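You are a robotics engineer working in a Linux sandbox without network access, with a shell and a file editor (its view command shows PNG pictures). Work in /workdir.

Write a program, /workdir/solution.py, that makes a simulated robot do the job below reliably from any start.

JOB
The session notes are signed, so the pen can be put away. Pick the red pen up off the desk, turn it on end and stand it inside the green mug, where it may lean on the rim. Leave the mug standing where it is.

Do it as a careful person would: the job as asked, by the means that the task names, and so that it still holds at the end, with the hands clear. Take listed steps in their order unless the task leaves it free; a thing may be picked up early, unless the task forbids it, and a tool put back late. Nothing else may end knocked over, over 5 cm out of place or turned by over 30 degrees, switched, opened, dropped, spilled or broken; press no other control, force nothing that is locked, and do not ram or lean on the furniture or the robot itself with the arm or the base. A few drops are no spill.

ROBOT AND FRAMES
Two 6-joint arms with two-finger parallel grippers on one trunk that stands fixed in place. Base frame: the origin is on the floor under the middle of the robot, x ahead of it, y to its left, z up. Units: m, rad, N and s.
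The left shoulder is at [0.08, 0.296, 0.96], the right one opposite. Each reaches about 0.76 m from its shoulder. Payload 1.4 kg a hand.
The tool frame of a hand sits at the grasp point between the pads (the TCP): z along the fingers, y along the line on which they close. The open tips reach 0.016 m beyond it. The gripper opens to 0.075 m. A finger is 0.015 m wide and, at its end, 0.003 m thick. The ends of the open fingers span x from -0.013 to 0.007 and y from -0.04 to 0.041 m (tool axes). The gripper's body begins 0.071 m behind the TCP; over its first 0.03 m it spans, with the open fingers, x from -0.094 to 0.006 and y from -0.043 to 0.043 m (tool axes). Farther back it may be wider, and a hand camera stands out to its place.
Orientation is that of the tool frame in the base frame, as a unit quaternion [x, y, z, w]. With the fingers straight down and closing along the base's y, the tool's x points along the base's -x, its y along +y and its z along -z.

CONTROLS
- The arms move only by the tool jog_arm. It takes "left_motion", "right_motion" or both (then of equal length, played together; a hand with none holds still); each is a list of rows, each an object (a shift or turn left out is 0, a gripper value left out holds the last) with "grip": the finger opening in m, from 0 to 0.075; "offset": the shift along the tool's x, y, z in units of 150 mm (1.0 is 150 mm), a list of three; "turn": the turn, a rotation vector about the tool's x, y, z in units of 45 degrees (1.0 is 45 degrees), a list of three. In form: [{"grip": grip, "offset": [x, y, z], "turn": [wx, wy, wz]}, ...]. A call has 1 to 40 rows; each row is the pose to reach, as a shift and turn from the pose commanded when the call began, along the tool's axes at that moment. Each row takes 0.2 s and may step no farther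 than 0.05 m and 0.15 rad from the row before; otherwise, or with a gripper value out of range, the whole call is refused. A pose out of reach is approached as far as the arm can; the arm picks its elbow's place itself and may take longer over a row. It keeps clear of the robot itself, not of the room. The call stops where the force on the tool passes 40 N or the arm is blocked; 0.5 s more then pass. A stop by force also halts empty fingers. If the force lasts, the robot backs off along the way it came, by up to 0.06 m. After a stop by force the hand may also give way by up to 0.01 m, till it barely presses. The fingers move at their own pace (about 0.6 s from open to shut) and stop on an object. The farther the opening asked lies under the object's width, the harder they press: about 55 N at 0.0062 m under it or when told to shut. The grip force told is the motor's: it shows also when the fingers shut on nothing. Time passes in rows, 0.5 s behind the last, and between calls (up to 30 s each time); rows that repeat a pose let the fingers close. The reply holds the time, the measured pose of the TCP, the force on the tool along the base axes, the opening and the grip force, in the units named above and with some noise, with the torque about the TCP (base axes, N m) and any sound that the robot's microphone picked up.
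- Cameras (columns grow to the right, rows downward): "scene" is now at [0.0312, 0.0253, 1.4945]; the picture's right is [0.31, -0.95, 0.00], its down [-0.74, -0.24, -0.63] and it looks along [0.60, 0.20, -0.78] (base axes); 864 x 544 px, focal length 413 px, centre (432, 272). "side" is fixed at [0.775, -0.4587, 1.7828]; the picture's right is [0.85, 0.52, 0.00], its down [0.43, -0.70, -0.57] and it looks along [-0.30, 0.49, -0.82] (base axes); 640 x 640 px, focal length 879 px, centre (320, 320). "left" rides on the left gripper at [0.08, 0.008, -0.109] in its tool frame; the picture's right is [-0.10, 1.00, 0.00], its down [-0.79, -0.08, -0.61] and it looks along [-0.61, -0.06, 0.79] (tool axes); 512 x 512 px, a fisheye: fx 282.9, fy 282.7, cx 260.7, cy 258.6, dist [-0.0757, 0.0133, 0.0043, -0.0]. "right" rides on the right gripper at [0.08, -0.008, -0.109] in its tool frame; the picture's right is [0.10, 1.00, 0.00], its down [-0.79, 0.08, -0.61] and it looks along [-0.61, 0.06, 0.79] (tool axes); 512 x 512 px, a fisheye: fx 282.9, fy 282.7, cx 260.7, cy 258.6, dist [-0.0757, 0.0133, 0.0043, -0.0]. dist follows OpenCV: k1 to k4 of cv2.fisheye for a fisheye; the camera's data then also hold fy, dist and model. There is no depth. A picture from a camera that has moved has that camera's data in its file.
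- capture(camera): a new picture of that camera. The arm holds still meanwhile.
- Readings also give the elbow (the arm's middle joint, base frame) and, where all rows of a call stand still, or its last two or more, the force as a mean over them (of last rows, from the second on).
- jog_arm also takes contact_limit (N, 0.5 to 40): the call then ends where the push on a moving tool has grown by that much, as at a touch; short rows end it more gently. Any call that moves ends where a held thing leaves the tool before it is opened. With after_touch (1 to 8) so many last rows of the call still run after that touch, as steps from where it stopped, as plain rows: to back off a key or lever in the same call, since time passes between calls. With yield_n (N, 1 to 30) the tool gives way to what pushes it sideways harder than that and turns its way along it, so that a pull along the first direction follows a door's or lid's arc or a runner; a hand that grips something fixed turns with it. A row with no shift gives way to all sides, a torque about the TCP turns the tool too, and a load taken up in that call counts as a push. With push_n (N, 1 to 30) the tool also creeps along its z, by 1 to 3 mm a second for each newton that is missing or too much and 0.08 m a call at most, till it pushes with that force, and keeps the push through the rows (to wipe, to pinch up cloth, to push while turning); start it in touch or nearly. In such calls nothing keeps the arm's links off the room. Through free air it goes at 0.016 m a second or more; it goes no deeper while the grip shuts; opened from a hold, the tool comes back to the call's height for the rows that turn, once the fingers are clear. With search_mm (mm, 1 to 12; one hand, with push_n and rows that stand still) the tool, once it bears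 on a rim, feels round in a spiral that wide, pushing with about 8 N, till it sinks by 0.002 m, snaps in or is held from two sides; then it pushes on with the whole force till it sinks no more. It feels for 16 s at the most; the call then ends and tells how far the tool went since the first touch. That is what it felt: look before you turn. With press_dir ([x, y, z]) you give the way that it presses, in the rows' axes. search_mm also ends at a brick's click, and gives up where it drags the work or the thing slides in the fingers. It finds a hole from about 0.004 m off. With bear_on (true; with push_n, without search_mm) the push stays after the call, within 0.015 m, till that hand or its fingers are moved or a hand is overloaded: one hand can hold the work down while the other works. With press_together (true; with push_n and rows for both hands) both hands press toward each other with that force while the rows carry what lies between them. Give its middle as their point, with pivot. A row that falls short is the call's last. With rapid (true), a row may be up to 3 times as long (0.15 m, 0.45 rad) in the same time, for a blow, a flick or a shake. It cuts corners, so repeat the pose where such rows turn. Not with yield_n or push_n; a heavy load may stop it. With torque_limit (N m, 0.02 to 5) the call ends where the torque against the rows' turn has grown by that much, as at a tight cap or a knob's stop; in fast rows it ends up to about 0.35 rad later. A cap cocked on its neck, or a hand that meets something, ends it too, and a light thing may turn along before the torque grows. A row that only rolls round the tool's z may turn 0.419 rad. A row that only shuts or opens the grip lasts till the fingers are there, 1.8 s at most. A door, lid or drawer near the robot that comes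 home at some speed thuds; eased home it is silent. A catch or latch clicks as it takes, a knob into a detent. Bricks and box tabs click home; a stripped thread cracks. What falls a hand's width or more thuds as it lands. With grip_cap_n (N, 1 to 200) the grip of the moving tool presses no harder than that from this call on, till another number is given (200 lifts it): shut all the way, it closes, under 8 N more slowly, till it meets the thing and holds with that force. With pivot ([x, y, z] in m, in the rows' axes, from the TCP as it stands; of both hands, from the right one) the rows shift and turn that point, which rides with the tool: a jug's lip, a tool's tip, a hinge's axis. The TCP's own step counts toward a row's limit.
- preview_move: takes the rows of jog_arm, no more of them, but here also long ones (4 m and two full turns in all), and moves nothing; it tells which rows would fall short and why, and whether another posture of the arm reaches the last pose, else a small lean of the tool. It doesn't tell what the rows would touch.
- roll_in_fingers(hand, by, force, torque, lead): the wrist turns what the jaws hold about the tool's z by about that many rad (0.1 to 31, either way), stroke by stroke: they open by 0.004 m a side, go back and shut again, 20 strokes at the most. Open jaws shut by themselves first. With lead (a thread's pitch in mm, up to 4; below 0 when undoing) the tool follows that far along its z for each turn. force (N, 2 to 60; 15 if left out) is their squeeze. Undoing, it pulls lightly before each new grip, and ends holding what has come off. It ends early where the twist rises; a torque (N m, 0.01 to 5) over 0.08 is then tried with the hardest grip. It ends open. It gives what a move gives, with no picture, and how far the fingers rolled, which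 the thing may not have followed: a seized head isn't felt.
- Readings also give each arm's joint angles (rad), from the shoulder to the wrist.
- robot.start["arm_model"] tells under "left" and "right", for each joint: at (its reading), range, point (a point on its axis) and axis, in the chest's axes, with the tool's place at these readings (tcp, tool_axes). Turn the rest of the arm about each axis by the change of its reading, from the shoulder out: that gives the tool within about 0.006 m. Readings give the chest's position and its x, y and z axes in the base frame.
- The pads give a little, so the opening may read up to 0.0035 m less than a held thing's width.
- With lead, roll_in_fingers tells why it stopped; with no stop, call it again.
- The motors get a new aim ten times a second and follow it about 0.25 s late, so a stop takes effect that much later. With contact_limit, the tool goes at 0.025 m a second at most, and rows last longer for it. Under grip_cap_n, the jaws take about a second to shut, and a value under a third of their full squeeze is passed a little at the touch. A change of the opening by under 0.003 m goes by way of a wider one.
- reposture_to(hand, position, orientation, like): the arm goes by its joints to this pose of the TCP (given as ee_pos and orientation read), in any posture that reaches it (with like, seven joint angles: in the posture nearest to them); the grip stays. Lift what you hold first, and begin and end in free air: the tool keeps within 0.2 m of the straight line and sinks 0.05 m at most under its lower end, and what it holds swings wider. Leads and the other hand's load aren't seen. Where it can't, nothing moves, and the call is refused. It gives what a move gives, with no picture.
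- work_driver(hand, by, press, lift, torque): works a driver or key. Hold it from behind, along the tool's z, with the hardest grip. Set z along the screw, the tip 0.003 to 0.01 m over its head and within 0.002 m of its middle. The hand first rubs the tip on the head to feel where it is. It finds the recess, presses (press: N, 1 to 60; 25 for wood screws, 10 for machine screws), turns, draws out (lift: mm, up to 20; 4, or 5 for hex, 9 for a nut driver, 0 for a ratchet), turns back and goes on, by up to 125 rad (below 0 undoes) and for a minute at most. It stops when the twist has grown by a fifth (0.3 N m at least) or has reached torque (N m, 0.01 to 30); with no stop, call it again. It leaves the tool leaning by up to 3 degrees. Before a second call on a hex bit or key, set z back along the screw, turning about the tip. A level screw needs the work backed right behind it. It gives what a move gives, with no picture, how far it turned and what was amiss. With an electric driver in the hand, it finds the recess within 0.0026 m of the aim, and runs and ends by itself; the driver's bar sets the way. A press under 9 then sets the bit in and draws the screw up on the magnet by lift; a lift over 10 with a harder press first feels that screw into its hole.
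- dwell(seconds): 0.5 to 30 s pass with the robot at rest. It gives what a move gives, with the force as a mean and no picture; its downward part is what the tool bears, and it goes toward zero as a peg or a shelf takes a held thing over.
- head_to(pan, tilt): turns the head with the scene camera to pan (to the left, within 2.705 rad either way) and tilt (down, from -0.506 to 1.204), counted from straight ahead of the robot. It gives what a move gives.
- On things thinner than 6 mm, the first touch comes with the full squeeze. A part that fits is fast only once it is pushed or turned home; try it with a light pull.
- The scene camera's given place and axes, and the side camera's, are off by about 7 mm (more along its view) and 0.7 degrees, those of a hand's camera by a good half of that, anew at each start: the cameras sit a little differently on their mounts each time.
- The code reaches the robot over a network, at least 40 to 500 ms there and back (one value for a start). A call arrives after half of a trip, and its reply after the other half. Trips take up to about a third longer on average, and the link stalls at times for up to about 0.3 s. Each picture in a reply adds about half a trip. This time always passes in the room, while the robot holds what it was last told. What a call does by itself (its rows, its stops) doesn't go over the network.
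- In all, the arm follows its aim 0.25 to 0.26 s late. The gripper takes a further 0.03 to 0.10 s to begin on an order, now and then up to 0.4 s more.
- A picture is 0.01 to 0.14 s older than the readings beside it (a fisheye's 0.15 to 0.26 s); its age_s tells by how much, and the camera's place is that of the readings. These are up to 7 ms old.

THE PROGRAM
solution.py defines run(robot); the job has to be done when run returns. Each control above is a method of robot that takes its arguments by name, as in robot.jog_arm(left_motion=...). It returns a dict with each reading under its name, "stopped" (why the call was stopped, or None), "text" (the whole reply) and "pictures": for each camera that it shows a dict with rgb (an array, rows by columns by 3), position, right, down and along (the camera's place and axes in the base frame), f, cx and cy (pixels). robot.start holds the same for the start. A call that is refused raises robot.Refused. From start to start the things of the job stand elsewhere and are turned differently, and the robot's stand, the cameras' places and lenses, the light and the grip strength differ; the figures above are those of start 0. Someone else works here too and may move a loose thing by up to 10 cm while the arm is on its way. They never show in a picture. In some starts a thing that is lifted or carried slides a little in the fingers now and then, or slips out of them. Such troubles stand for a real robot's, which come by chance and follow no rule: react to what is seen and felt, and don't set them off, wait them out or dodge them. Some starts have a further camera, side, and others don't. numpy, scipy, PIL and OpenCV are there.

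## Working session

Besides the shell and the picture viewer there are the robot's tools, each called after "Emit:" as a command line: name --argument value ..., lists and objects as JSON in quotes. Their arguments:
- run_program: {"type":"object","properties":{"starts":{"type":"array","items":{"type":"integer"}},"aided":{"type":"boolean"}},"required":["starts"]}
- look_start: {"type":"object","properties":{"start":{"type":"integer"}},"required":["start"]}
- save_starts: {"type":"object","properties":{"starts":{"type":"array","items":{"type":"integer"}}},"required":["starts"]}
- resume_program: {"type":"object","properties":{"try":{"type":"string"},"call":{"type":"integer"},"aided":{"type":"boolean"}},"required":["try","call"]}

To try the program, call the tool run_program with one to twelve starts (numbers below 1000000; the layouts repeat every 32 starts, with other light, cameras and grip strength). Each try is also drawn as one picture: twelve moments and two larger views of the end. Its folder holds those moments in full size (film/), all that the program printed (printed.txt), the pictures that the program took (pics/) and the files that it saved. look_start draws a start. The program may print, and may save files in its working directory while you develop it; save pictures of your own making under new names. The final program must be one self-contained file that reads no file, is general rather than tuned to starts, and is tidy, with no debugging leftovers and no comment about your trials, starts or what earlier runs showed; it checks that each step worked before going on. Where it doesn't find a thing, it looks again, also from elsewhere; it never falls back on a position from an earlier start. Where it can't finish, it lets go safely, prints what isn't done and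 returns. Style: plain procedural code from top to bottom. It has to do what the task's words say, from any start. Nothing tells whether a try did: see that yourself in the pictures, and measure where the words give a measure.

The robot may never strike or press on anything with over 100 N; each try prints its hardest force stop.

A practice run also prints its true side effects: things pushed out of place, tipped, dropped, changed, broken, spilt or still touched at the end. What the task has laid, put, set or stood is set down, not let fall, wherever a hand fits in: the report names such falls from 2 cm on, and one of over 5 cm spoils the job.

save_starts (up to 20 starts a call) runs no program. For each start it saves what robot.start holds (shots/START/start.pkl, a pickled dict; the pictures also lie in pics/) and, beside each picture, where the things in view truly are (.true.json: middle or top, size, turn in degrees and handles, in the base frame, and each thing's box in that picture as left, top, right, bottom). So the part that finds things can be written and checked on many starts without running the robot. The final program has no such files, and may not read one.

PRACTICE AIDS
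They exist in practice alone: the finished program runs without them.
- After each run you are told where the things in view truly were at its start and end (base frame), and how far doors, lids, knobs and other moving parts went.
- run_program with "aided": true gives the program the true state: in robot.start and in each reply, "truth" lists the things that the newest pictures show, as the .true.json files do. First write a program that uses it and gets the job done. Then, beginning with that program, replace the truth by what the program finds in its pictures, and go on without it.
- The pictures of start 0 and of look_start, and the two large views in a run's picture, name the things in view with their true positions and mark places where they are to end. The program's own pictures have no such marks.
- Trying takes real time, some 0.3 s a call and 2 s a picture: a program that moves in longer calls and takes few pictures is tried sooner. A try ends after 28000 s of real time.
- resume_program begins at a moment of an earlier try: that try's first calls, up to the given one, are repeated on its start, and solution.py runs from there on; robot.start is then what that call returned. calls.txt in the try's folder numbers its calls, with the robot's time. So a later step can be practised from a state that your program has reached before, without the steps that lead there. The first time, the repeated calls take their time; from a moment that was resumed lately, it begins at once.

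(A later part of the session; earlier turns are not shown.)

```bash
cd /workdir && cat mk.sh && wc -l src/*.py && cat src/a_head.py src/b_plan.py
```

```text
#!/bin/sh
cd /workdir
cat src/a_head.py src/b_plan.py src/c_move.py src/d_see.py src/e_job.py > solution.py
[ "$1" = dev ] && cat src/z_dev.py >> solution.py
python -m py_compile solution.py
  155 src/a_head.py
  157 src/b_plan.py
  105 src/c_move.py
  284 src/d_see.py
  274 src/e_job.py
   79 src/z_aided.py
   62 src/z_dev.py
 1116 total
"""Pick the red pen up off the desk and stand it in the green mug.

The pen is taken by one end, running out on the side of the hand's camera, so that tilting the hand hangs it upright
with both the pen and the mug in that camera's view. Where neither arm can do that from the way the pen lies, the
pen is first laid down turned. A round that goes wrong ends with the hands clear and a fresh look at the desk.
"""
import itertools

import cv2
import numpy as np
from scipy.optimize import least_squares, minimize
from scipy.spatial.transform import Rotation, Slerp
from scipy.special import expit

UP = np.array([0.0, 0.0, 1.0])
HANDS = ("left", "right")

# The desk, the mug and the pen. Places on the pen count from its middle toward its point.
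DESK = 0.76
WORK_AREA = ((0.28, 0.84), (-0.50, 0.50))
CLEAR_AREA = ((0.50, 0.70), (-0.30, 0.30))
MUG_RADIUS, MUG_BORE, HANDLE_REACH = 0.039, 0.035, 0.077
MUG_HEIGHT, MUG_DEPTH, MUG_DOUBT = 0.095, 0.088, 0.018
PEN_HALF, PEN_RADIUS = 0.071, 0.005
BARREL, BAND = (-0.062, 0.021), -0.010
BARREL_LENGTH, BARREL_MIDDLE = BARREL[1] - BARREL[0], (BARREL[0] + BARREL[1]) / 2
HOLD = 0.043

# The arms and hands.
ARM_BASE = {"left": np.array([0.06, 0.3, 0.96]), "right": np.array([0.06, -0.3, 0.96])}
SHOULDER_OUT, UPPER_ARM, WRIST_LINK = 0.02, 0.264, 0.074
FOREARM, FOREARM_KINK = np.hypot(0.245, 0.06), np.arctan2(0.06, 0.245)
WRIST_TO_TCP = np.array([0.044, 0.0, 0.1663])
PARK = {"left": np.array([0.28, 0.45, 0.98]), "right": np.array([0.28, -0.45, 0.98])}
FINGERS_DOWN = np.diag([-1.0, 1.0, -1.0])
PINCH = np.array([0.0, 0.0, 0.011])
OPENING, SQUEEZE = 0.034, 30.0
LOOK_HEIGHTS = (0.115, 0.09, 0.07)
LIFT, HOVER, STAND_BACK = 0.04, 0.025, 0.08
ROUNDS = 10


# ---------------------------------------------------------------- geometry

def unit(v):
    return v / np.linalg.norm(v, axis=-1, keepdims=True)


def heading(angle):
    angle = np.asarray(angle, float)
    return np.stack([np.cos(angle), np.sin(angle), np.zeros_like(angle)], -1)


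def turn_between(a, b):
    """The rotation vector that takes the orientation a to b, in a's axes."""
    return Rotation.from_matrix(a.T @ b).as_rotvec()


def hand_frame(pen_way, hand_side, slant):
    """The tool's axes when the pen runs out at the angle slant from its z: away from the hand's camera, or toward
    it if slant is below 0. hand_side is the normal of the pen on which the hand lies."""
    z = np.cos(slant) * pen_way - abs(np.sin(slant)) * hand_side
    x = -np.sin(slant) * pen_way - np.sign(slant) * np.cos(slant) * hand_side
    return np.stack([x, np.cross(z, x), z], -1)


def pen_points(pen):
    """Points along a lying pen, or along each of many."""
    return pen["place"][..., None, :] + np.linspace(-PEN_HALF, PEN_HALF, 7)[:, None] * pen["way"][..., None, :]


def barrel_middle(pen):
    return pen["place"] + BARREL_MIDDLE * pen["way"]


def along_pen(slant, distances):
    """Points of the tool frame that lie so far from the pinch along a pen held at the angle slant."""
    return PINCH + np.multiply.outer(distances, [-np.sin(slant), 0.0, np.cos(slant)])


def joints_for(hand, place, axes):
    """Joint angles (swing, shoulder, elbow, pitch, sideways, roll) for tool poses, and the reach left over."""
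    wrist = place - axes @ WRIST_TO_TCP - ARM_BASE[hand]
    swing = np.arctan2(wrist[..., 1], wrist[..., 0])
    out, across = heading(swing), heading(swing + np.pi / 2)
    x, z = axes[..., 0], axes[..., 2]
    sideways = np.arcsin(np.clip((z * across).sum(-1), -1, 1))
    dip = np.arctan2(-z[..., 2], (z * out).sum(-1))
    x_unrolled = -np.sin(dip)[..., None] * out - np.cos(dip)[..., None] * UP
    roll = np.arctan2((x * np.cross(z, x_unrolled)).sum(-1), (x * x_unrolled).sum(-1))
    a = np.hypot(wrist[..., 0], wrist[..., 1]) - SHOULDER_OUT - WRIST_LINK * np.cos(dip)
    b = wrist[..., 2] + WRIST_LINK * np.sin(dip)
    span = np.hypot(a, b)
    bend = np.arccos(np.clip((span ** 2 - UPPER_ARM ** 2 - FOREARM ** 2) / (2 * UPPER_ARM * FOREARM), -1, 1))
    shoulder = np.arctan2(a, b) - np.arctan2(FOREARM * np.sin(bend), UPPER_ARM + FOREARM * np.cos(bend))
    elbow = bend + FOREARM_KINK
    pitch = dip - shoulder - elbow + np.pi / 2
    return np.stack([swing, shoulder, elbow, pitch, sideways, roll], -1), UPPER_ARM + FOREARM - span


def poses_for(hand, joints):
    """The tool's places and axes for rows of joint angles."""
    swing, shoulder, elbow, pitch, sideways, roll = (joints[:, k, None] for k in range(6))
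    out, across = heading(swing[:, 0]), heading(swing[:, 0] + np.pi / 2)
    fore = shoulder + elbow - FOREARM_KINK
    dip = shoulder + elbow + pitch - np.pi / 2
    ahead = np.cos(dip) * out - np.sin(dip) * UP
    wrist = (ARM_BASE[hand] + (SHOULDER_OUT + UPPER_ARM * np.sin(shoulder) + FOREARM * np.sin(fore)) * out
             + (UPPER_ARM * np.cos(shoulder) + FOREARM * np.cos(fore)) * UP + WRIST_LINK * ahead)
    z = np.cos(sideways) * ahead + np.sin(sideways) * across
    x_unrolled = -np.sin(dip) * out - np.cos(dip) * UP
    x = np.cos(roll) * x_unrolled + np.sin(roll) * np.cross(z, x_unrolled)
    axes = np.stack([x, np.cross(z, x), z], -1)
    return wrist + axes @ WRIST_TO_TCP, axes


def leeway(hand, place, axes):
    """How far tool poses lie from the arm's limits, in rad; below 0 they are out of reach."""
    q, reach_left = joints_for(hand, place, axes)
    return np.minimum.reduce([reach_left / 0.12, 2.7 - q[..., 2], 1.536 - abs(q[..., 3]), 1.35 - abs(q[..., 4]),
                              2.059 - abs(q[..., 5])])


def hand_outline():
    """Points on the outside of the half open hand, its camera and its wrist, in the tool frame."""
    points = []
    for z, flare, back, front in ((0.016, 0.003, -0.013, 0.007), (-0.004, 0.012, -0.021, 0.008),
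                                  (-0.024, 0.021, -0.033, 0.009), (-0.044, 0.027, -0.045, 0.01),
                                  (-0.064, 0.027, -0.06, 0.012)):
        points += itertools.product((back, (back + front) / 2, front), (-OPENING / 2 - flare, OPENING / 2 + flare), [z])
    points += itertools.product(np.linspace(-0.094, 0.006, 4), (-0.044, 0, 0.044), (-0.071, -0.101))
    points += itertools.product((-0.08, -0.01), (-0.035, 0.035), (-0.14, -0.2))
    points += itertools.product((0.062, 0.1), (-0.022, 0.022), (-0.092, -0.13))
    return np.array(points)


HAND = hand_outline()


def to_base(place, axes, points):
    """Tool frame points in the base frame, for one pose or many."""
    return place[..., None, :] + points @ np.swapaxes(axes, -1, -2)


def gap_to_mug(points, mug):
    """The least distance of each set of points from the mug, with its handle wherever that may be."""
    offset = points[..., :2] - mug["place"][:2]
    above = points[..., 2] - mug["place"][2] - MUG_HEIGHT
    gap = np.hypot(np.maximum(np.linalg.norm(offset, axis=-1) - MUG_RADIUS, 0), np.maximum(above, 0))
    for way in heading(mug["handles"]):
        aside = np.linalg.norm(offset - (HANDLE_REACH - 0.02) * way[:2], axis=-1) - 0.02
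        gap = np.minimum(gap, np.hypot(np.maximum(aside, 0), np.maximum(above + 0.008, 0)))
    return gap.min(-1)


# ---------------------------------------------------------------- planning

def grasp_pose(pen, grasp):
    """The tool pose at which the finger ends pinch the lying pen as the grasp says."""
    way = grasp["end"] * pen["way"]
    held_way = np.cos(grasp["skew"]) * way + np.sin(grasp["skew"]) * np.cross(UP, way)
    side = np.cos(grasp["cant"]) * UP + np.sin(grasp["cant"]) * np.cross(UP, held_way)
    axes = hand_frame(held_way, side, grasp["slant"])
    return pen["place"] - grasp["hold"] * way - axes @ PINCH, axes


def grasp_leeway(pen, mug, grasp):
    """How easy a grasp is: the joints' leeway at the pen and above it, less if the hand comes near the mug."""
    place, axes = grasp_pose(pen, grasp)
    places = place[..., None, :] + np.outer([0.0, 0.03, 0.06], UP)
    axes = np.broadcast_to(axes[..., None, :, :], places.shape + (3,))
    gap = gap_to_mug(to_base(places, axes, HAND), mug).min(-1)
    return np.minimum(leeway(grasp["hand"], places, axes).min(-1), (gap - 0.004) * 8)


def hover_pose(pen, grasp):
    """The pose over a grasp from which the hand's camera sees the whole pen, as high as the arm reaches."""
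    place, axes = grasp_pose(pen, grasp)
    rising = UP + 0.5 * (axes[2, 0] < 0) * axes[:, 2] * [1, 1, 0] / axes[2, 2]
    height = next((h for h in LOOK_HEIGHTS if leeway(grasp["hand"], place + h * rising, axes) > 0.02), LOOK_HEIGHTS[-1])
    return place + height * rising, axes


def insertion_place(mug, axes, slant, length, depth):
    """The tool's place with the pen's low end so far under the mug's rim. That end passes through the middle of the
    mouth; a pen that leans ends as far from the wall at the rim as it does on the floor."""
    way = axes @ (along_pen(slant, 1.0) - PINCH)
    aside = (way / -way[..., 2:] + UP) * np.clip(0.8 * depth, 0, MUG_DEPTH / 2)
    return mug["place"] + (MUG_HEIGHT - depth) * UP + aside - axes @ along_pen(slant, length)


def viewing_place(mug, axes, slant, length):
    """The tool's place short of the mug, from which its camera sees the whole rim."""
    return insertion_place(mug, axes, slant, length, -HOVER) - STAND_BACK * unit(axes[..., 2] * [1, 1, 0])


def best_insertion(hand, mug, slant, length):
    """The hand's orientation for standing the pen in the mug, as upright as the arm allows, its leeway and merit."""
    leans = [(0.0, 0.0)] + list(itertools.product(np.radians([8, 14, 20]), np.radians(np.arange(0, 360, 30))))
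    lean, toward = np.repeat(np.array(leans), 72, axis=0).T
    way = np.sin(lean)[:, None] * heading(toward) - np.cos(lean)[:, None] * UP
    side = heading(np.tile(np.radians(np.arange(0, 360, 5)), len(leans)))
    axes = hand_frame(way, unit(side - (side * way).sum(-1, keepdims=True) * way), slant)
    over, down = (insertion_place(mug, axes, slant, length, depth) for depth in (-HOVER, MUG_DEPTH))
    body = to_base(down, axes, HAND[HAND[:, 2] < -0.04])
    gap = np.minimum(gap_to_mug(body, mug), body[..., 2].min(-1) - DESK)
    free = np.minimum.reduce([leeway(hand, viewing_place(mug, axes, slant, length), axes), leeway(hand, over, axes),
                              leeway(hand, down, axes), (gap - 0.012) * 12])
    merit = np.minimum(free, 0.2) - 0.9 * lean ** 2 + 0.02 * free
    best = merit.argmax()
    return axes[best], free[best], merit[best]


def end_grasps():
    """All grasps by an end of the pen that leave enough of it free to reach the mug's floor."""
    return [dict(hand=hand, end=end, slant=np.radians(slant), cant=np.radians(cant), skew=np.radians(skew), hold=HOLD)
            for hand, end, slant, cant, skew in itertools.product(
                HANDS, (1, -1), (-58, -64, -70), (0, -6, 6), (0, -12, 12))]


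def direct_options(pen, mug):
    """The end grasps, each with its leeway and its merit from the desk to the mug, for one pen or many."""
    insertions = {}
    for grasp in end_grasps():
        key = grasp["hand"], grasp["slant"]
        if key not in insertions:
            farther = mug["place"] + MUG_DOUBT * unit((mug["place"] - ARM_BASE[grasp["hand"]]) * [1, 1, 0])
            insertions[key] = best_insertion(grasp["hand"], dict(mug, place=farther), grasp["slant"], PEN_HALF + HOLD)
        _, free_at_mug, merit_at_mug = insertions[key]
        free = grasp_leeway(pen, mug, grasp)
        merit = np.minimum(free, 0.25) - 4 * grasp["cant"] ** 2 - 2 * grasp["skew"] ** 2 + 0.02 * np.minimum(free, 1.0)
        yield grasp, np.minimum(free, free_at_mug), np.minimum(merit, merit_at_mug) + 0.3 * (merit + merit_at_mug)


def better_places(pen, mug, least):
    """Ways to lay the pen close by, clear of the mug and the desk's edges, from which it can go into the mug with
    more than the least leeway. Returns the best of them and what each is worth."""
    shifts = [far * heading(a) for far in (0.035, 0.07, 0.11, 0.16, 0.22) for a in np.radians(np.arange(0, 360, 45))]
    turns = np.radians(np.arange(-90, 91, 15))
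    shift = np.repeat(np.array([np.zeros(3)] + shifts), len(turns), axis=0)
    turn = np.tile(turns, 1 + len(shifts))
    laid = dict(place=pen["place"] + shift, way=heading(np.arctan2(pen["way"][1], pen["way"][0]) + turn))
    points = pen_points(laid)
    (x_low, x_high), (y_low, y_high) = CLEAR_AREA
    x_low = min(x_low, pen_points(pen)[:, 0].min())
    on_clear_desk = ((points[..., :2] >= [x_low, y_low]) & (points[..., :2] <= [x_high, y_high])).all((1, 2))
    free, merit = np.swapaxes([option[1:] for option in direct_options(laid, mug) if option[0]["skew"] == 0], 0, 1)
    worth = (merit - 10 * np.maximum(0.16 - free, 0)).max(0) - 0.6 * np.linalg.norm(shift, axis=1) - 0.03 * abs(turn)
    fit = np.flatnonzero(on_clear_desk & (gap_to_mug(points, mug) > 0.035) & (free.max(0) > least))
    kept = fit[np.argsort(-worth[fit])[:120]]
    return {key: value[kept] for key, value in laid.items()}, worth[kept]


def plan_turning(pen, mug, hands, least):
    """A grasp by which the pen can be laid in one of the better places, with its move and new_way, or None."""
    laid, worth = better_places(pen, mug, least)
    if not len(worth):
        return None
    best, plan = -np.inf, None
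    for hand, end, slant, cant, hold in itertools.product(hands, (1, -1), (51, 57, 65, 77, 90, 103, 113, 122),
                                                          (0, -6, 6, -12, 12, -18, 18), (0.0, -0.04, 0.04)):
        straight = dict(hand=hand, end=end, slant=np.radians(slant), cant=np.radians(cant), skew=0.0, hold=hold)
        grasps = [dict(straight, skew=skew) for skew in np.radians([0, -15, 15, -30, 30])]
        here = [(1.5 * min(free, 0.25) - grasp["skew"] ** 2, grasp)
                for grasp in grasps if (free := grasp_leeway(pen, mug, grasp)) > 0.02]
        if not here:
            continue
        merit_here, grasp = max(here, key=lambda option: option[0])
        free = grasp_leeway(laid, mug, straight)
        merit = worth + merit_here + np.minimum(free, 0.2) - 3 * grasp["cant"] ** 2 - abs(hold)
        merit -= 0.3 * max(0.0, np.radians(75) - grasp["slant"])
        merit[free < 0.05] = -np.inf
        k = merit.argmax()
        if merit[k] > best:
            best, plan = merit[k], dict(grasp, move=laid["place"][k] - pen["place"], new_way=laid["way"][k])
    return plan


def plan_grasp(pen, mug, hands):
    """The best grasp with one of the hands, to stand the pen in the mug or else to turn it first, or None."""
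    options = [option for option in direct_options(pen, mug) if option[0]["hand"] in hands]
    easiest = max(free for _, free, _ in options)
    if easiest < 0.12:
        turning = plan_turning(pen, mug, hands, easiest + 0.05)
        if turning or easiest < 0:
            return turning
    return max((option for option in options if option[1] >= min(easiest, 0.12)), key=lambda option: option[2])[0]


def plan_path(hand, start, goal, mug, load):
    """Tool poses from start to goal that stay in reach and keep the hand and its load off the desk and the mug."""
    t = np.linspace(0, 1, 41)[:, None]
    first, last = joints_for(hand, *start)[0], joints_for(hand, *goal)[0]
    by_joints, axes = poses_for(hand, first + t * (last - first))
    by_joints += (1 - t) * (start[0] - by_joints[0]) + t * (goal[0] - by_joints[-1])
    straight = start[0] + t * (goal[0] - start[0])
    arch = np.sin(np.pi / 2 * np.minimum(1, 3 * np.minimum(t, 1 - t))) * UP
    outline = np.vstack([HAND, load])
    best, path = -np.inf, None
    for rise, share in itertools.product(np.arange(0, 0.16, 0.025), (0.0, 0.5, 1.0)):
        places = straight + share * (by_joints - straight) + rise * arch
        points = to_base(places, axes, outline)
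        gap = np.minimum(gap_to_mug(points, mug), points[..., 2].min(-1) - DESK)
        wanted = np.minimum(0.04, np.minimum(gap[0] + 0.1 * t, gap[-1] + 0.1 * (1 - t)))[:, 0]
        free = leeway(hand, places, axes)
        merit = (20 * (gap - wanted).min() + 2 * min(0.0, free.min() - min(0.08, free[0], free[-1]))
                 - 0.2 * rise - 0.01 * share)
        if merit > best:
            best, path = merit, list(zip(places, axes))
    return path
```

```bash
cd /workdir && cat src/c_move.py src/d_see.py
```

```text
# ---------------------------------------------------------------- moving

def tool_pose(job, hand):
    now = job["now"]
    return np.array(now[hand + "_ee_pos"]), Rotation.from_quat(now[hand + "_orientation"]).as_matrix()


def rows_through(start, poses, pace):
    """Poses along the way from start through the given ones, no farther apart than pace and a row's turn."""
    poses = [start] + list(poses)
    steps = [max(np.linalg.norm(b[0] - a[0]) / pace, np.linalg.norm(turn_between(a[1], b[1])) / 0.11) + 1e-6
             for a, b in zip(poses, poses[1:])]
    marks = np.concatenate([[0], np.cumsum(steps)])
    count = int(np.ceil(marks[-1]))
    at = np.arange(1, count + 1) / count * marks[-1] * (1 - 1e-9)
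    places = np.stack([np.interp(at, marks, column) for column in np.array([p for p, _ in poses]).T], -1)
    return list(zip(places, Slerp(marks, Rotation.from_matrix([axes for _, axes in poses]))(at).as_matrix()))


def jog(job, hand, poses, pace=0.03):
    """Command the tool through the poses. Returns whether it went on to the last without a stop."""
    rows = rows_through(job["aim"][hand], poses, pace)
    for first in range(0, len(rows), 39):
        part = rows[first:first + 39]
        place, axes = job["aim"][hand]
        motion = [dict(offset=(axes.T @ (p - place) / 0.15).tolist(),
                       turn=(turn_between(axes, a) / (np.pi / 4)).tolist()) for p, a in part + part[-1:]]
        try:
            job["now"] = job["robot"].jog_arm(**{hand + "_motion": motion})
        except job["robot"].Refused:
            return False
        read = tool_pose(job, hand)
        if job["now"]["stopped"] or np.linalg.norm(read[0] - part[-1][0]) > 0.045:
            job["aim"][hand] = read
            return False
        job["aim"][hand] = part[-1]
    return True


def shift(job, hand, by, pace=0.015):
    place, axes = job["aim"][hand]
    return jog(job, hand, [(place + by, axes)], pace)


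def approach(job, hand, goal, within=0.003):
    """Take the tool straight to a goal close by, moving the command on by what the soft joints leave missing.
    Returns whether it got there."""
    for _ in range(5):
        place, axes = tool_pose(job, hand)
        if np.linalg.norm(goal[0] - place) < within and np.linalg.norm(turn_between(axes, goal[1])) < 0.035:
            break
        aim = job["aim"][hand]
        if not jog(job, hand, [(aim[0] + goal[0] - place, aim[1] @ axes.T @ goal[1])], pace=0.015):
            return False
    return np.linalg.norm(goal[0] - tool_pose(job, hand)[0]) < 0.012


def travel(job, hand, goal, load=np.zeros((0, 3))):
    """Take the tool, and the load given by its outline, through free air to the goal. Returns whether it got there."""
    path = plan_path(hand, job["aim"][hand], goal, job["mug"], load)
    return jog(job, hand, path[1:]) and approach(job, hand, goal, within=0.006)


def rise(job, hand, height):
    """Raise the tool straight up by the height."""
    place, axes = tool_pose(job, hand)
    return approach(job, hand, (place + height * UP, axes), within=0.008)


def touch_down(job, hand, goal, keep):
    """Lower the tool in short steps, over the goal, till it stops following; then take back all but keep of what was
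    commanded beyond the touch. Returns whether it touched something at about the goal's height or above."""
    free_lag, steer = 0.009, 0.6
    while (before := tool_pose(job, hand)[0])[2] > goal[2] - 0.018:
        if not shift(job, hand, steer * np.clip(goal - before, -0.004, 0.004) * [1, 1, 0] - 0.005 * UP):
            return False
        height = tool_pose(job, hand)[0][2]
        lag = height - job["aim"][hand][0][2]
        if before[2] - height > 0.003:
            free_lag, steer = lag, 0.6
        elif lag > free_lag + 0.007:
            return shift(job, hand, (lag - free_lag - keep) * UP)
        else:
            steer = 0.0
    return False


def set_grip(job, hand, opening):
    job["now"] = job["robot"].jog_arm(**{hand + "_motion": [dict(grip=opening)]}, grip_cap_n=SQUEEZE)


def holds_pen(job, hand):
    return 0.004 < job["now"][hand + "_grip_width"] < 0.016


def park(job, hand):
    """Raise the hand above the mug and take it to its side, out of the head camera's view of the desk."""
    place = tool_pose(job, hand)[0]
    if np.linalg.norm(place - PARK[hand]) < 0.05:
        return
    if place[2] < DESK + MUG_HEIGHT + 0.01:
        rise(job, hand, DESK + MUG_HEIGHT + 0.02 - place[2])
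    jog(job, hand, plan_path(hand, job["aim"][hand], (PARK[hand], FINGERS_DOWN), job["mug"], np.zeros((0, 3)))[1:])


# ---------------------------------------------------------------- seeing

def camera_axes(picture):
    return np.array([picture["right"], picture["down"], picture["along"]])


def pixels_of(picture, points):
    """Where points of the base frame show in a picture."""
    seen = (points - picture["position"]) @ camera_axes(picture).T
    if "dist" in picture:
        off_axis = np.hypot(seen[..., 0], seen[..., 1]) + 1e-9
        angle = np.minimum(np.arctan2(off_axis, seen[..., 2]), 1.5)
        scale = angle * np.polyval([*picture["dist"][::-1], 1], angle ** 2) / off_axis
    else:
        scale = 1 / np.maximum(seen[..., 2], 1e-3)
    return seen[..., :2] * scale[..., None] * [picture["f"], picture.get("fy", picture["f"])] + [picture["cx"],
                                                                                                  picture["cy"]]


def rays_of(picture, pixels):
    """The directions, in the base frame, in which pixels look."""
    flat = (pixels - [picture["cx"], picture["cy"]]) / [picture["f"], picture.get("fy", picture["f"])]
    radius = np.linalg.norm(flat, axis=-1, keepdims=True) + 1e-9
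    angle = np.arctan(radius)
    if "dist" in picture:
        for _ in range(10):
            angle = radius / np.polyval([*picture["dist"][::-1], 1], angle ** 2)
    return np.concatenate([flat / radius * np.sin(angle), np.cos(angle)], -1) @ camera_axes(picture)


def in_picture(picture, pixels):
    """Whether pixels lie in the picture, and within a fisheye's circle."""
    height, width = picture["rgb"].shape[:2]
    inside = ((pixels >= 1) & (pixels <= [width - 2, height - 2])).all(-1)
    if "dist" in picture:
        inside &= np.linalg.norm(pixels - [picture["cx"], picture["cy"]], axis=-1) < 1.02 * picture["f"]
    return inside


def sample(picture, layer, points):
    """A layer of the picture, read off where a grid of points shows."""
    pixels = pixels_of(picture, points).astype(np.float32)
    return cv2.remap(layer, pixels[..., 0], pixels[..., 1], cv2.INTER_LINEAR)


def with_colours(picture):
    """The picture with layers that tell from 0 to 1 how red, how green and how pale each pixel is."""
    r, g, b = cv2.split(cv2.GaussianBlur(picture["rgb"].astype(np.float32), (0, 0), 0.7))
    low, high = np.minimum(np.minimum(r, g), b), np.maximum(np.maximum(r, g), b)
    redness = (r - np.maximum(g, b) - 1.2 * np.maximum(g - b - 0.12 * r, 0)) / (np.minimum(r, 160) + 40)
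    greenness = (g - np.maximum(r, b)) / (g + 12)
    paleness = np.minimum((high - 45) / 50, (low / (high + 1) - 0.4) / 0.15)
    return dict(picture, redness=redness, bright=(r + g + b) / 3, red=np.clip((redness - 0.25) / 0.15, 0, 1),
                green=np.clip((greenness - 0.1) / 0.2, 0, 1), pale=np.clip(paleness, 0, 1))


def desk_grid(step, height):
    (x_low, x_high), (y_low, y_high) = WORK_AREA
    x, y = np.meshgrid(np.arange(x_low, x_high, step), np.arange(y_low, y_high, step), indexing="ij")
    return np.stack([x, y, np.full_like(x, height)], -1)


def toward_point(picture, middle, way, length):
    """Evidence that the pen's point lies along way from the barrel's middle; below 0 if it lies the other way.
    The barrel's band is nearer to the point, and the dark grip goes on from that end."""
    share = np.linspace(-1, 1, 201)
    grid = (middle + share[:, None, None] * length * way
            + np.linspace(-0.012, 0.012, 25)[:, None] * np.cross(UP, way))
    redness = sample(picture, picture["redness"], grid)[:, 9:16].mean(1)
    bright = np.log(sample(picture, picture["bright"], grid) + 10)
    band = (BAND - BARREL_MIDDLE) / BARREL_LENGTH
    evidence = []
    for sign in (1, -1):
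        off_band = abs(sign * share - band)
        dip = np.median(redness[(off_band > 0.06) & (off_band < 0.13)]) - redness[off_band < 0.04].min()
        grip = bright[(sign * share > 0.6) & (sign * share < 0.85)].mean(0)
        darker = min(grip[:3].mean(), grip[-3:].mean()) - np.sort(grip[7:18])[:5].mean()
        evidence.append(dip / 0.1 + np.clip(darker / 0.3, 0, 1))
    return evidence[0] - evidence[1]


def red_strokes(picture):
    """The narrow red patches on the desk, each as its points and their redness. They are cut out at several levels,
    and joined across short and long gaps, as the band and a glint on the clip leave them."""
    grid = desk_grid(0.001, DESK + PEN_RADIUS)
    redness = np.maximum(sample(picture, picture["redness"], grid), 0)
    narrow = cv2.morphologyEx(redness, cv2.MORPH_TOPHAT, np.ones((27, 27), np.uint8))
    for mask, gap in itertools.product((narrow > 0.13, narrow > 0.2, narrow > 0.3, redness > 0.42), (9, 35)):
        mask = cv2.morphologyEx(mask.astype(np.uint8), cv2.MORPH_OPEN, np.ones((2, 2), np.uint8))
        labels = cv2.connectedComponents(cv2.dilate(mask, np.ones((gap, gap), np.uint8)))[1][mask > 0]
        points, reds = grid[mask > 0], redness[mask > 0]
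        for label, area in enumerate(np.bincount(labels)):
            if 120 < area < 3000:
                yield points[labels == label], reds[labels == label]


def find_pen(picture, shortest=0.06):
    """The pen lying on the desk, from its red barrel, or None. ends are the pixels of the barrel's ends; sure tells
    how clearly the pen's point was told from its other end."""
    best, pen = 0.0, None
    for points, redness in red_strokes(picture):
        centre, deepest = points.mean(0), np.percentile(redness, 80)
        spread, ways = np.linalg.eigh(np.cov(points[:, :2].T))
        way = np.array([*ways[:, 1], 0.0])
        first, last = np.percentile((points - centre) @ way, [1, 99])
        sight = unit(centre - picture["position"])
        length = (last - first) / 0.98 - PEN_RADIUS * abs(sight @ way / sight[2])
        thickness = np.sqrt(12 * spread[0]) * abs(sight[2]) / np.hypot(sight[2], sight @ np.cross(UP, way))
        merit = deepest * np.exp(-((length - BARREL_LENGTH) / 0.04) ** 2 - ((thickness - 0.012) / 0.02) ** 2)
        if deepest > 0.3 and shortest < length < 0.12 and 0.005 < thickness < 0.022 and merit > best:
            middle = centre + (first + last) / 2 * way
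            evidence = toward_point(picture, middle, way, length)
            way = way if evidence >= 0 else -way
            best, pen = merit, dict(place=middle - BARREL_MIDDLE * way, way=way, sure=abs(evidence),
                                    ends=pixels_of(picture, middle + np.outer([-length / 2, length / 2], way)))
    return pen


def corrected(picture, misread):
    """A hand camera's picture, placed for a hand that is read too high by misread[0] and that truly leans, about
    its tool point, by the level rotation vector misread[1:]."""
    turn = Rotation.from_rotvec([*misread[1:], 0.0]).as_matrix()
    position = picture["tool"] + turn @ (picture["position"] - picture["tool"]) - misread[0] * UP
    return dict(picture, position=position, **{axis: turn @ picture[axis] for axis in ("right", "down", "along")})


def barrel_ends(sighting, misread):
    """Where on the desk the barrel's ends lie, going by a hand's picture and their pixels in it."""
    picture = corrected(sighting[0], misread)
    rays = rays_of(picture, sighting[1])
    return picture["position"] + rays * (DESK + PEN_RADIUS - picture["position"][2]) / rays[:, 2:]


def fit_misread(sightings, felt):
    """The error in a hand's readings under which its sightings show a barrel of the right length in one place.
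    felt is the error in height, if a touch on the desk has told it."""
    height, doubt = (0.003, 0.007) if felt is None else (felt, 0.002)

    def misfit(misread):
        ends = np.array([barrel_ends(sighting, misread) for sighting in sightings])
        errors = [*np.linalg.norm(ends[:, 1] - ends[:, 0], axis=1) - BARREL_LENGTH, *(ends - ends.mean(0)).ravel()]
        return [*np.arcsinh(np.array(errors) / 0.0015), (misread[0] - height) / doubt, *misread[1:] / 0.05]

    return least_squares(misfit, [height, 0.0, 0.0], x_scale=[0.01, 0.1, 0.1]).x


def mug_shares(origin, rays, foot, soft):
    """How far each ray meets the outer wall, and the mouth, of a mug that stands at foot."""
    start = origin - foot
    down = np.minimum(rays[:, 2], -1e-3)
    to_rim, to_foot = (MUG_HEIGHT - start[2]) / down, -start[2] / down
    nearest = np.clip(-(rays[:, :2] @ start[:2]) / ((rays[:, :2] ** 2).sum(1) + 1e-9), to_rim, to_foot)
    body = expit((MUG_RADIUS - np.linalg.norm(start[:2] + nearest[:, None] * rays[:, :2], axis=1)) / soft)
    mouth = expit((MUG_RADIUS - np.linalg.norm(start[:2] + to_rim[:, None] * rays[:, :2], axis=1)) / soft)
    return np.maximum(body - mouth, 0), mouth


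def fit_mug(picture, guess, loose):
    """The mug near guess that best explains the green wall and the pale mouth. A loose fit also frees its height and
    lean, as a hand's pose is read with some error. Returns the place one mug's height under the rim, the share of
    the wall and of the mouth that shows as it should, and the area of each in the picture."""
    origin = picture["position"]
    ring = 1.7 * MUG_RADIUS * heading(np.radians(np.arange(0, 360, 15)))
    corners = pixels_of(picture, guess + np.vstack([ring - 0.025 * UP, ring + 0.125 * UP]))
    low = np.maximum(corners.min(0), 0).astype(int)
    high = np.minimum(corners.max(0), picture["rgb"].shape[1::-1]).astype(int)
    if (high - low < 8).any():
        return guess, (0, 0), (0, 0)
    stride = max(1, int(np.sqrt(np.prod(high - low) / 7000)))
    pixels = np.stack(np.meshgrid(*[np.arange(a, b, stride) for a, b in zip(low, high)]), -1).reshape(-1, 2)
    pixels = pixels[in_picture(picture, pixels)]
    green, pale, red = (picture[layer][pixels[:, 1], pixels[:, 0]] for layer in ("green", "pale", "red"))
    rays, pale = rays_of(picture, pixels), pale * (1 - green)
    pixel_area = (stride * np.linalg.norm(guess + 0.07 * UP - origin) / picture["f"]) ** 2
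    scale = np.array([0.001, 0.001, 0.001, 0.009, 0.009] if loose else [0.001, 0.001])
    cost = np.array([0, 0, 0.00005, 0.00025, 0.00025])[:len(scale)]

    def shares(x, soft):
        change = np.pad(x * scale, (0, 6 - len(x)))
        axes = Rotation.from_rotvec(change[3:]).as_matrix()
        from_rim = origin - guess - change[:3] - MUG_HEIGHT * UP
        return [share * (1 - red) for share in mug_shares(from_rim @ axes, rays @ axes, -MUG_HEIGHT * UP, soft)]

    def misfit(x, soft):
        wall, mouth = shares(x, soft)
        score = wall @ (green - 0.5) + 0.6 * mouth @ (pale - 0.5 - green)
        return cost @ x ** 2 - score * pixel_area / MUG_RADIUS ** 2

    x = np.zeros(len(scale))
    for soft, reach in ((0.003, 8.0), (0.001, 4.0), (0.0007, 3.0)):
        simplex = x + reach * np.eye(len(x) + 1, len(x), -1)
        x = minimize(misfit, x, args=(soft,), method="Nelder-Mead",
                     options=dict(initial_simplex=simplex, xatol=0.2, fatol=1e-3, maxfev=300)).x
    wall, mouth = shares(x, 0.0007)
    shows = wall @ green / (wall.sum() + 1), mouth @ pale / (mouth.sum() + 1)
    return guess + np.pad(x * scale, (0, 1))[:3], shows, (wall.sum() * pixel_area, mouth.sum() * pixel_area)


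def possible_handles(picture, foot):
    """The directions in which the mug's handle may stand: where it would show green, be hidden or be out of view."""
    angles = np.radians(np.arange(0, 360, 15))
    arc = np.radians(np.linspace(-65, 65, 9))
    points = (foot + heading(angles)[:, None] * (MUG_RADIUS + 0.032 * np.cos(arc))[:, None]
              + (0.052 + 0.029 * np.sin(arc))[:, None] * UP)
    reach = 2 * int(0.004 * picture["f"] / np.linalg.norm(foot - picture["position"])) + 3
    green = sample(picture, cv2.dilate(picture["green"], np.ones((reach, reach), np.uint8)), points)
    covered = sum(mug_shares(picture["position"], unit(points - picture["position"]).reshape(-1, 3), foot, 0.001))
    covered = np.maximum(covered.reshape(green.shape), ~in_picture(picture, pixels_of(picture, points)))
    shows = (green * (1 - covered)).sum(1)
    fits = np.maximum(green, covered).mean(1) > 0.85
    if (shows * fits).max() > 3:
        fits &= shows > 0.6 * (shows * fits).max()
    return angles[fits] if fits.any() else angles


def find_mug(picture, loose=False):
    """The mug, wherever in the work area it shows, or None."""
    feet = desk_grid(0.008, DESK).reshape(-1, 3)
    facing = np.arctan2(*(picture["position"] - feet)[:, 1::-1].T)
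    wall = (feet[:, None, None] + 0.9 * MUG_RADIUS * heading(facing[:, None] + np.radians([-70, -35, 0, 35, 70]))[:, :, None]
            + np.outer([0.02, 0.05, 0.08], UP)).reshape(len(feet), -1, 3)
    beside = (feet[:, None, None] + 1.35 * MUG_RADIUS * heading(facing[:, None] + np.radians([-90, 90]))[:, :, None]
              + np.outer([0.02, 0.05, 0.08], UP)).reshape(len(feet), -1, 3)
    mouth = feet[:, None] + MUG_HEIGHT * UP + 0.65 * MUG_RADIUS * heading(np.radians(np.arange(0, 360, 45)))
    green_wall = sample(picture, picture["green"], wall).mean(1)
    pale_mouth = sample(picture, picture["pale"] * (1 - picture["green"]), mouth).mean(1)
    score = green_wall * (1 + pale_mouth - sample(picture, picture["green"], beside).mean(1))
    if score.max() < 0.25:
        return None
    foot, shows, areas = fit_mug(picture, feet[score.argmax()], loose)
    if shows[0] < 0.75 or areas[0] < 0.001 or (shows[1] < 0.5 and areas[1] > 0.0005):
        return None
    return dict(place=foot, handles=possible_handles(picture, foot), shows=shows, areas=areas)


def barrel_in_hand(picture, pose, slant):
    """How far from the pinch the barrel of the held pen is seen to begin and to end, or None."""
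    along = np.arange(-0.05, 0.16, 0.001)
    grid = along_pen(slant, along)[:, None] + np.outer(np.arange(-0.018, 0.0185, 0.001), [0, 1, 0])
    redness = np.maximum(sample(picture, picture["redness"], to_base(*pose, grid)), 0)
    narrow = cv2.morphologyEx(redness, cv2.MORPH_TOPHAT, np.ones((1, 19), np.uint8))
    red = cv2.blur(narrow, (5, 1))[:, 8:-8].max(1) > 0.2
    runs = cv2.morphologyEx(red[None].astype(np.uint8), cv2.MORPH_CLOSE, np.ones((1, 7), np.uint8))
    count, _, stats, _ = cv2.connectedComponentsWithStats(runs)
    if count < 2:
        return None
    first, _, length, _, _ = stats[1 + stats[1:, cv2.CC_STAT_WIDTH].argmax()]
    return (along[first], along[first + length - 1]) if length > 30 else None


def pen_shows_in_mouth(picture, mug):
    """Whether a red thing, or a dark one with sharper edges than a shadow's, covers part of the mug's mouth."""
    x, y = np.meshgrid(*[np.arange(-0.04, 0.04, 0.001)] * 2)
    mouth = mug["place"] + np.stack([x, y, np.full_like(x, MUG_HEIGHT)], -1)
    inside = (np.hypot(x, y) < MUG_BORE - 0.001) & in_picture(picture, pixels_of(picture, mouth))
    if not inside.any():
        return False
    light, redness = sample(picture, picture["rgb"], mouth)[..., 1], sample(picture, picture["redness"], mouth)
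    around = cv2.dilate(light * (np.hypot(x, y) < MUG_BORE - 0.004), np.ones((13, 13), np.uint8))
    dark = light < 0.4 * np.minimum(around, np.median(light[inside]))
    red = redness > max(0.22, np.median(redness[inside]) + 0.13)
    return ((dark | red) & inside).sum() > 45


def seen_through_mouth(picture, pen, mug):
    """Whether what was taken for a lying pen shows in the mug's mouth, where no pen on the desk can."""
    ray = unit(barrel_middle(pen) - picture["position"])
    return mug_shares(picture["position"], ray[None], mug["place"], 0.001)[1][0] > 0.5


def pen_enters_mug(picture, pose, slant, length, mug):
    """Whether the held pen is seen to pass in front of the mug's far wall and to vanish behind the near one."""
    along = np.arange(0.01, length - 0.008, 0.001)
    grid = to_base(*pose, along_pen(slant, along)[:, None] + np.outer(np.arange(-0.009, 0.0095, 0.001), [0, 1, 0]))
    wall, mouth = (share.reshape(grid.shape[:2]).min(1) > 0.9 for share in mug_shares(
        picture["position"], unit(grid - picture["position"]).reshape(-1, 3), mug["place"], 0.001))
    if wall.sum() < 5:
        return False
    green = cv2.blur(sample(picture, picture["green"], grid), (3, 1)).min(1)
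    light = cv2.blur(sample(picture, picture["rgb"], grid)[..., 1].astype(np.float32), (3, 1))
    crosses = light.min(1) < 0.7 * light.max(1)
    return green[wall].mean() > 0.5 and (mouth.sum() < 3 or crosses[mouth].mean() > 0.5)
```

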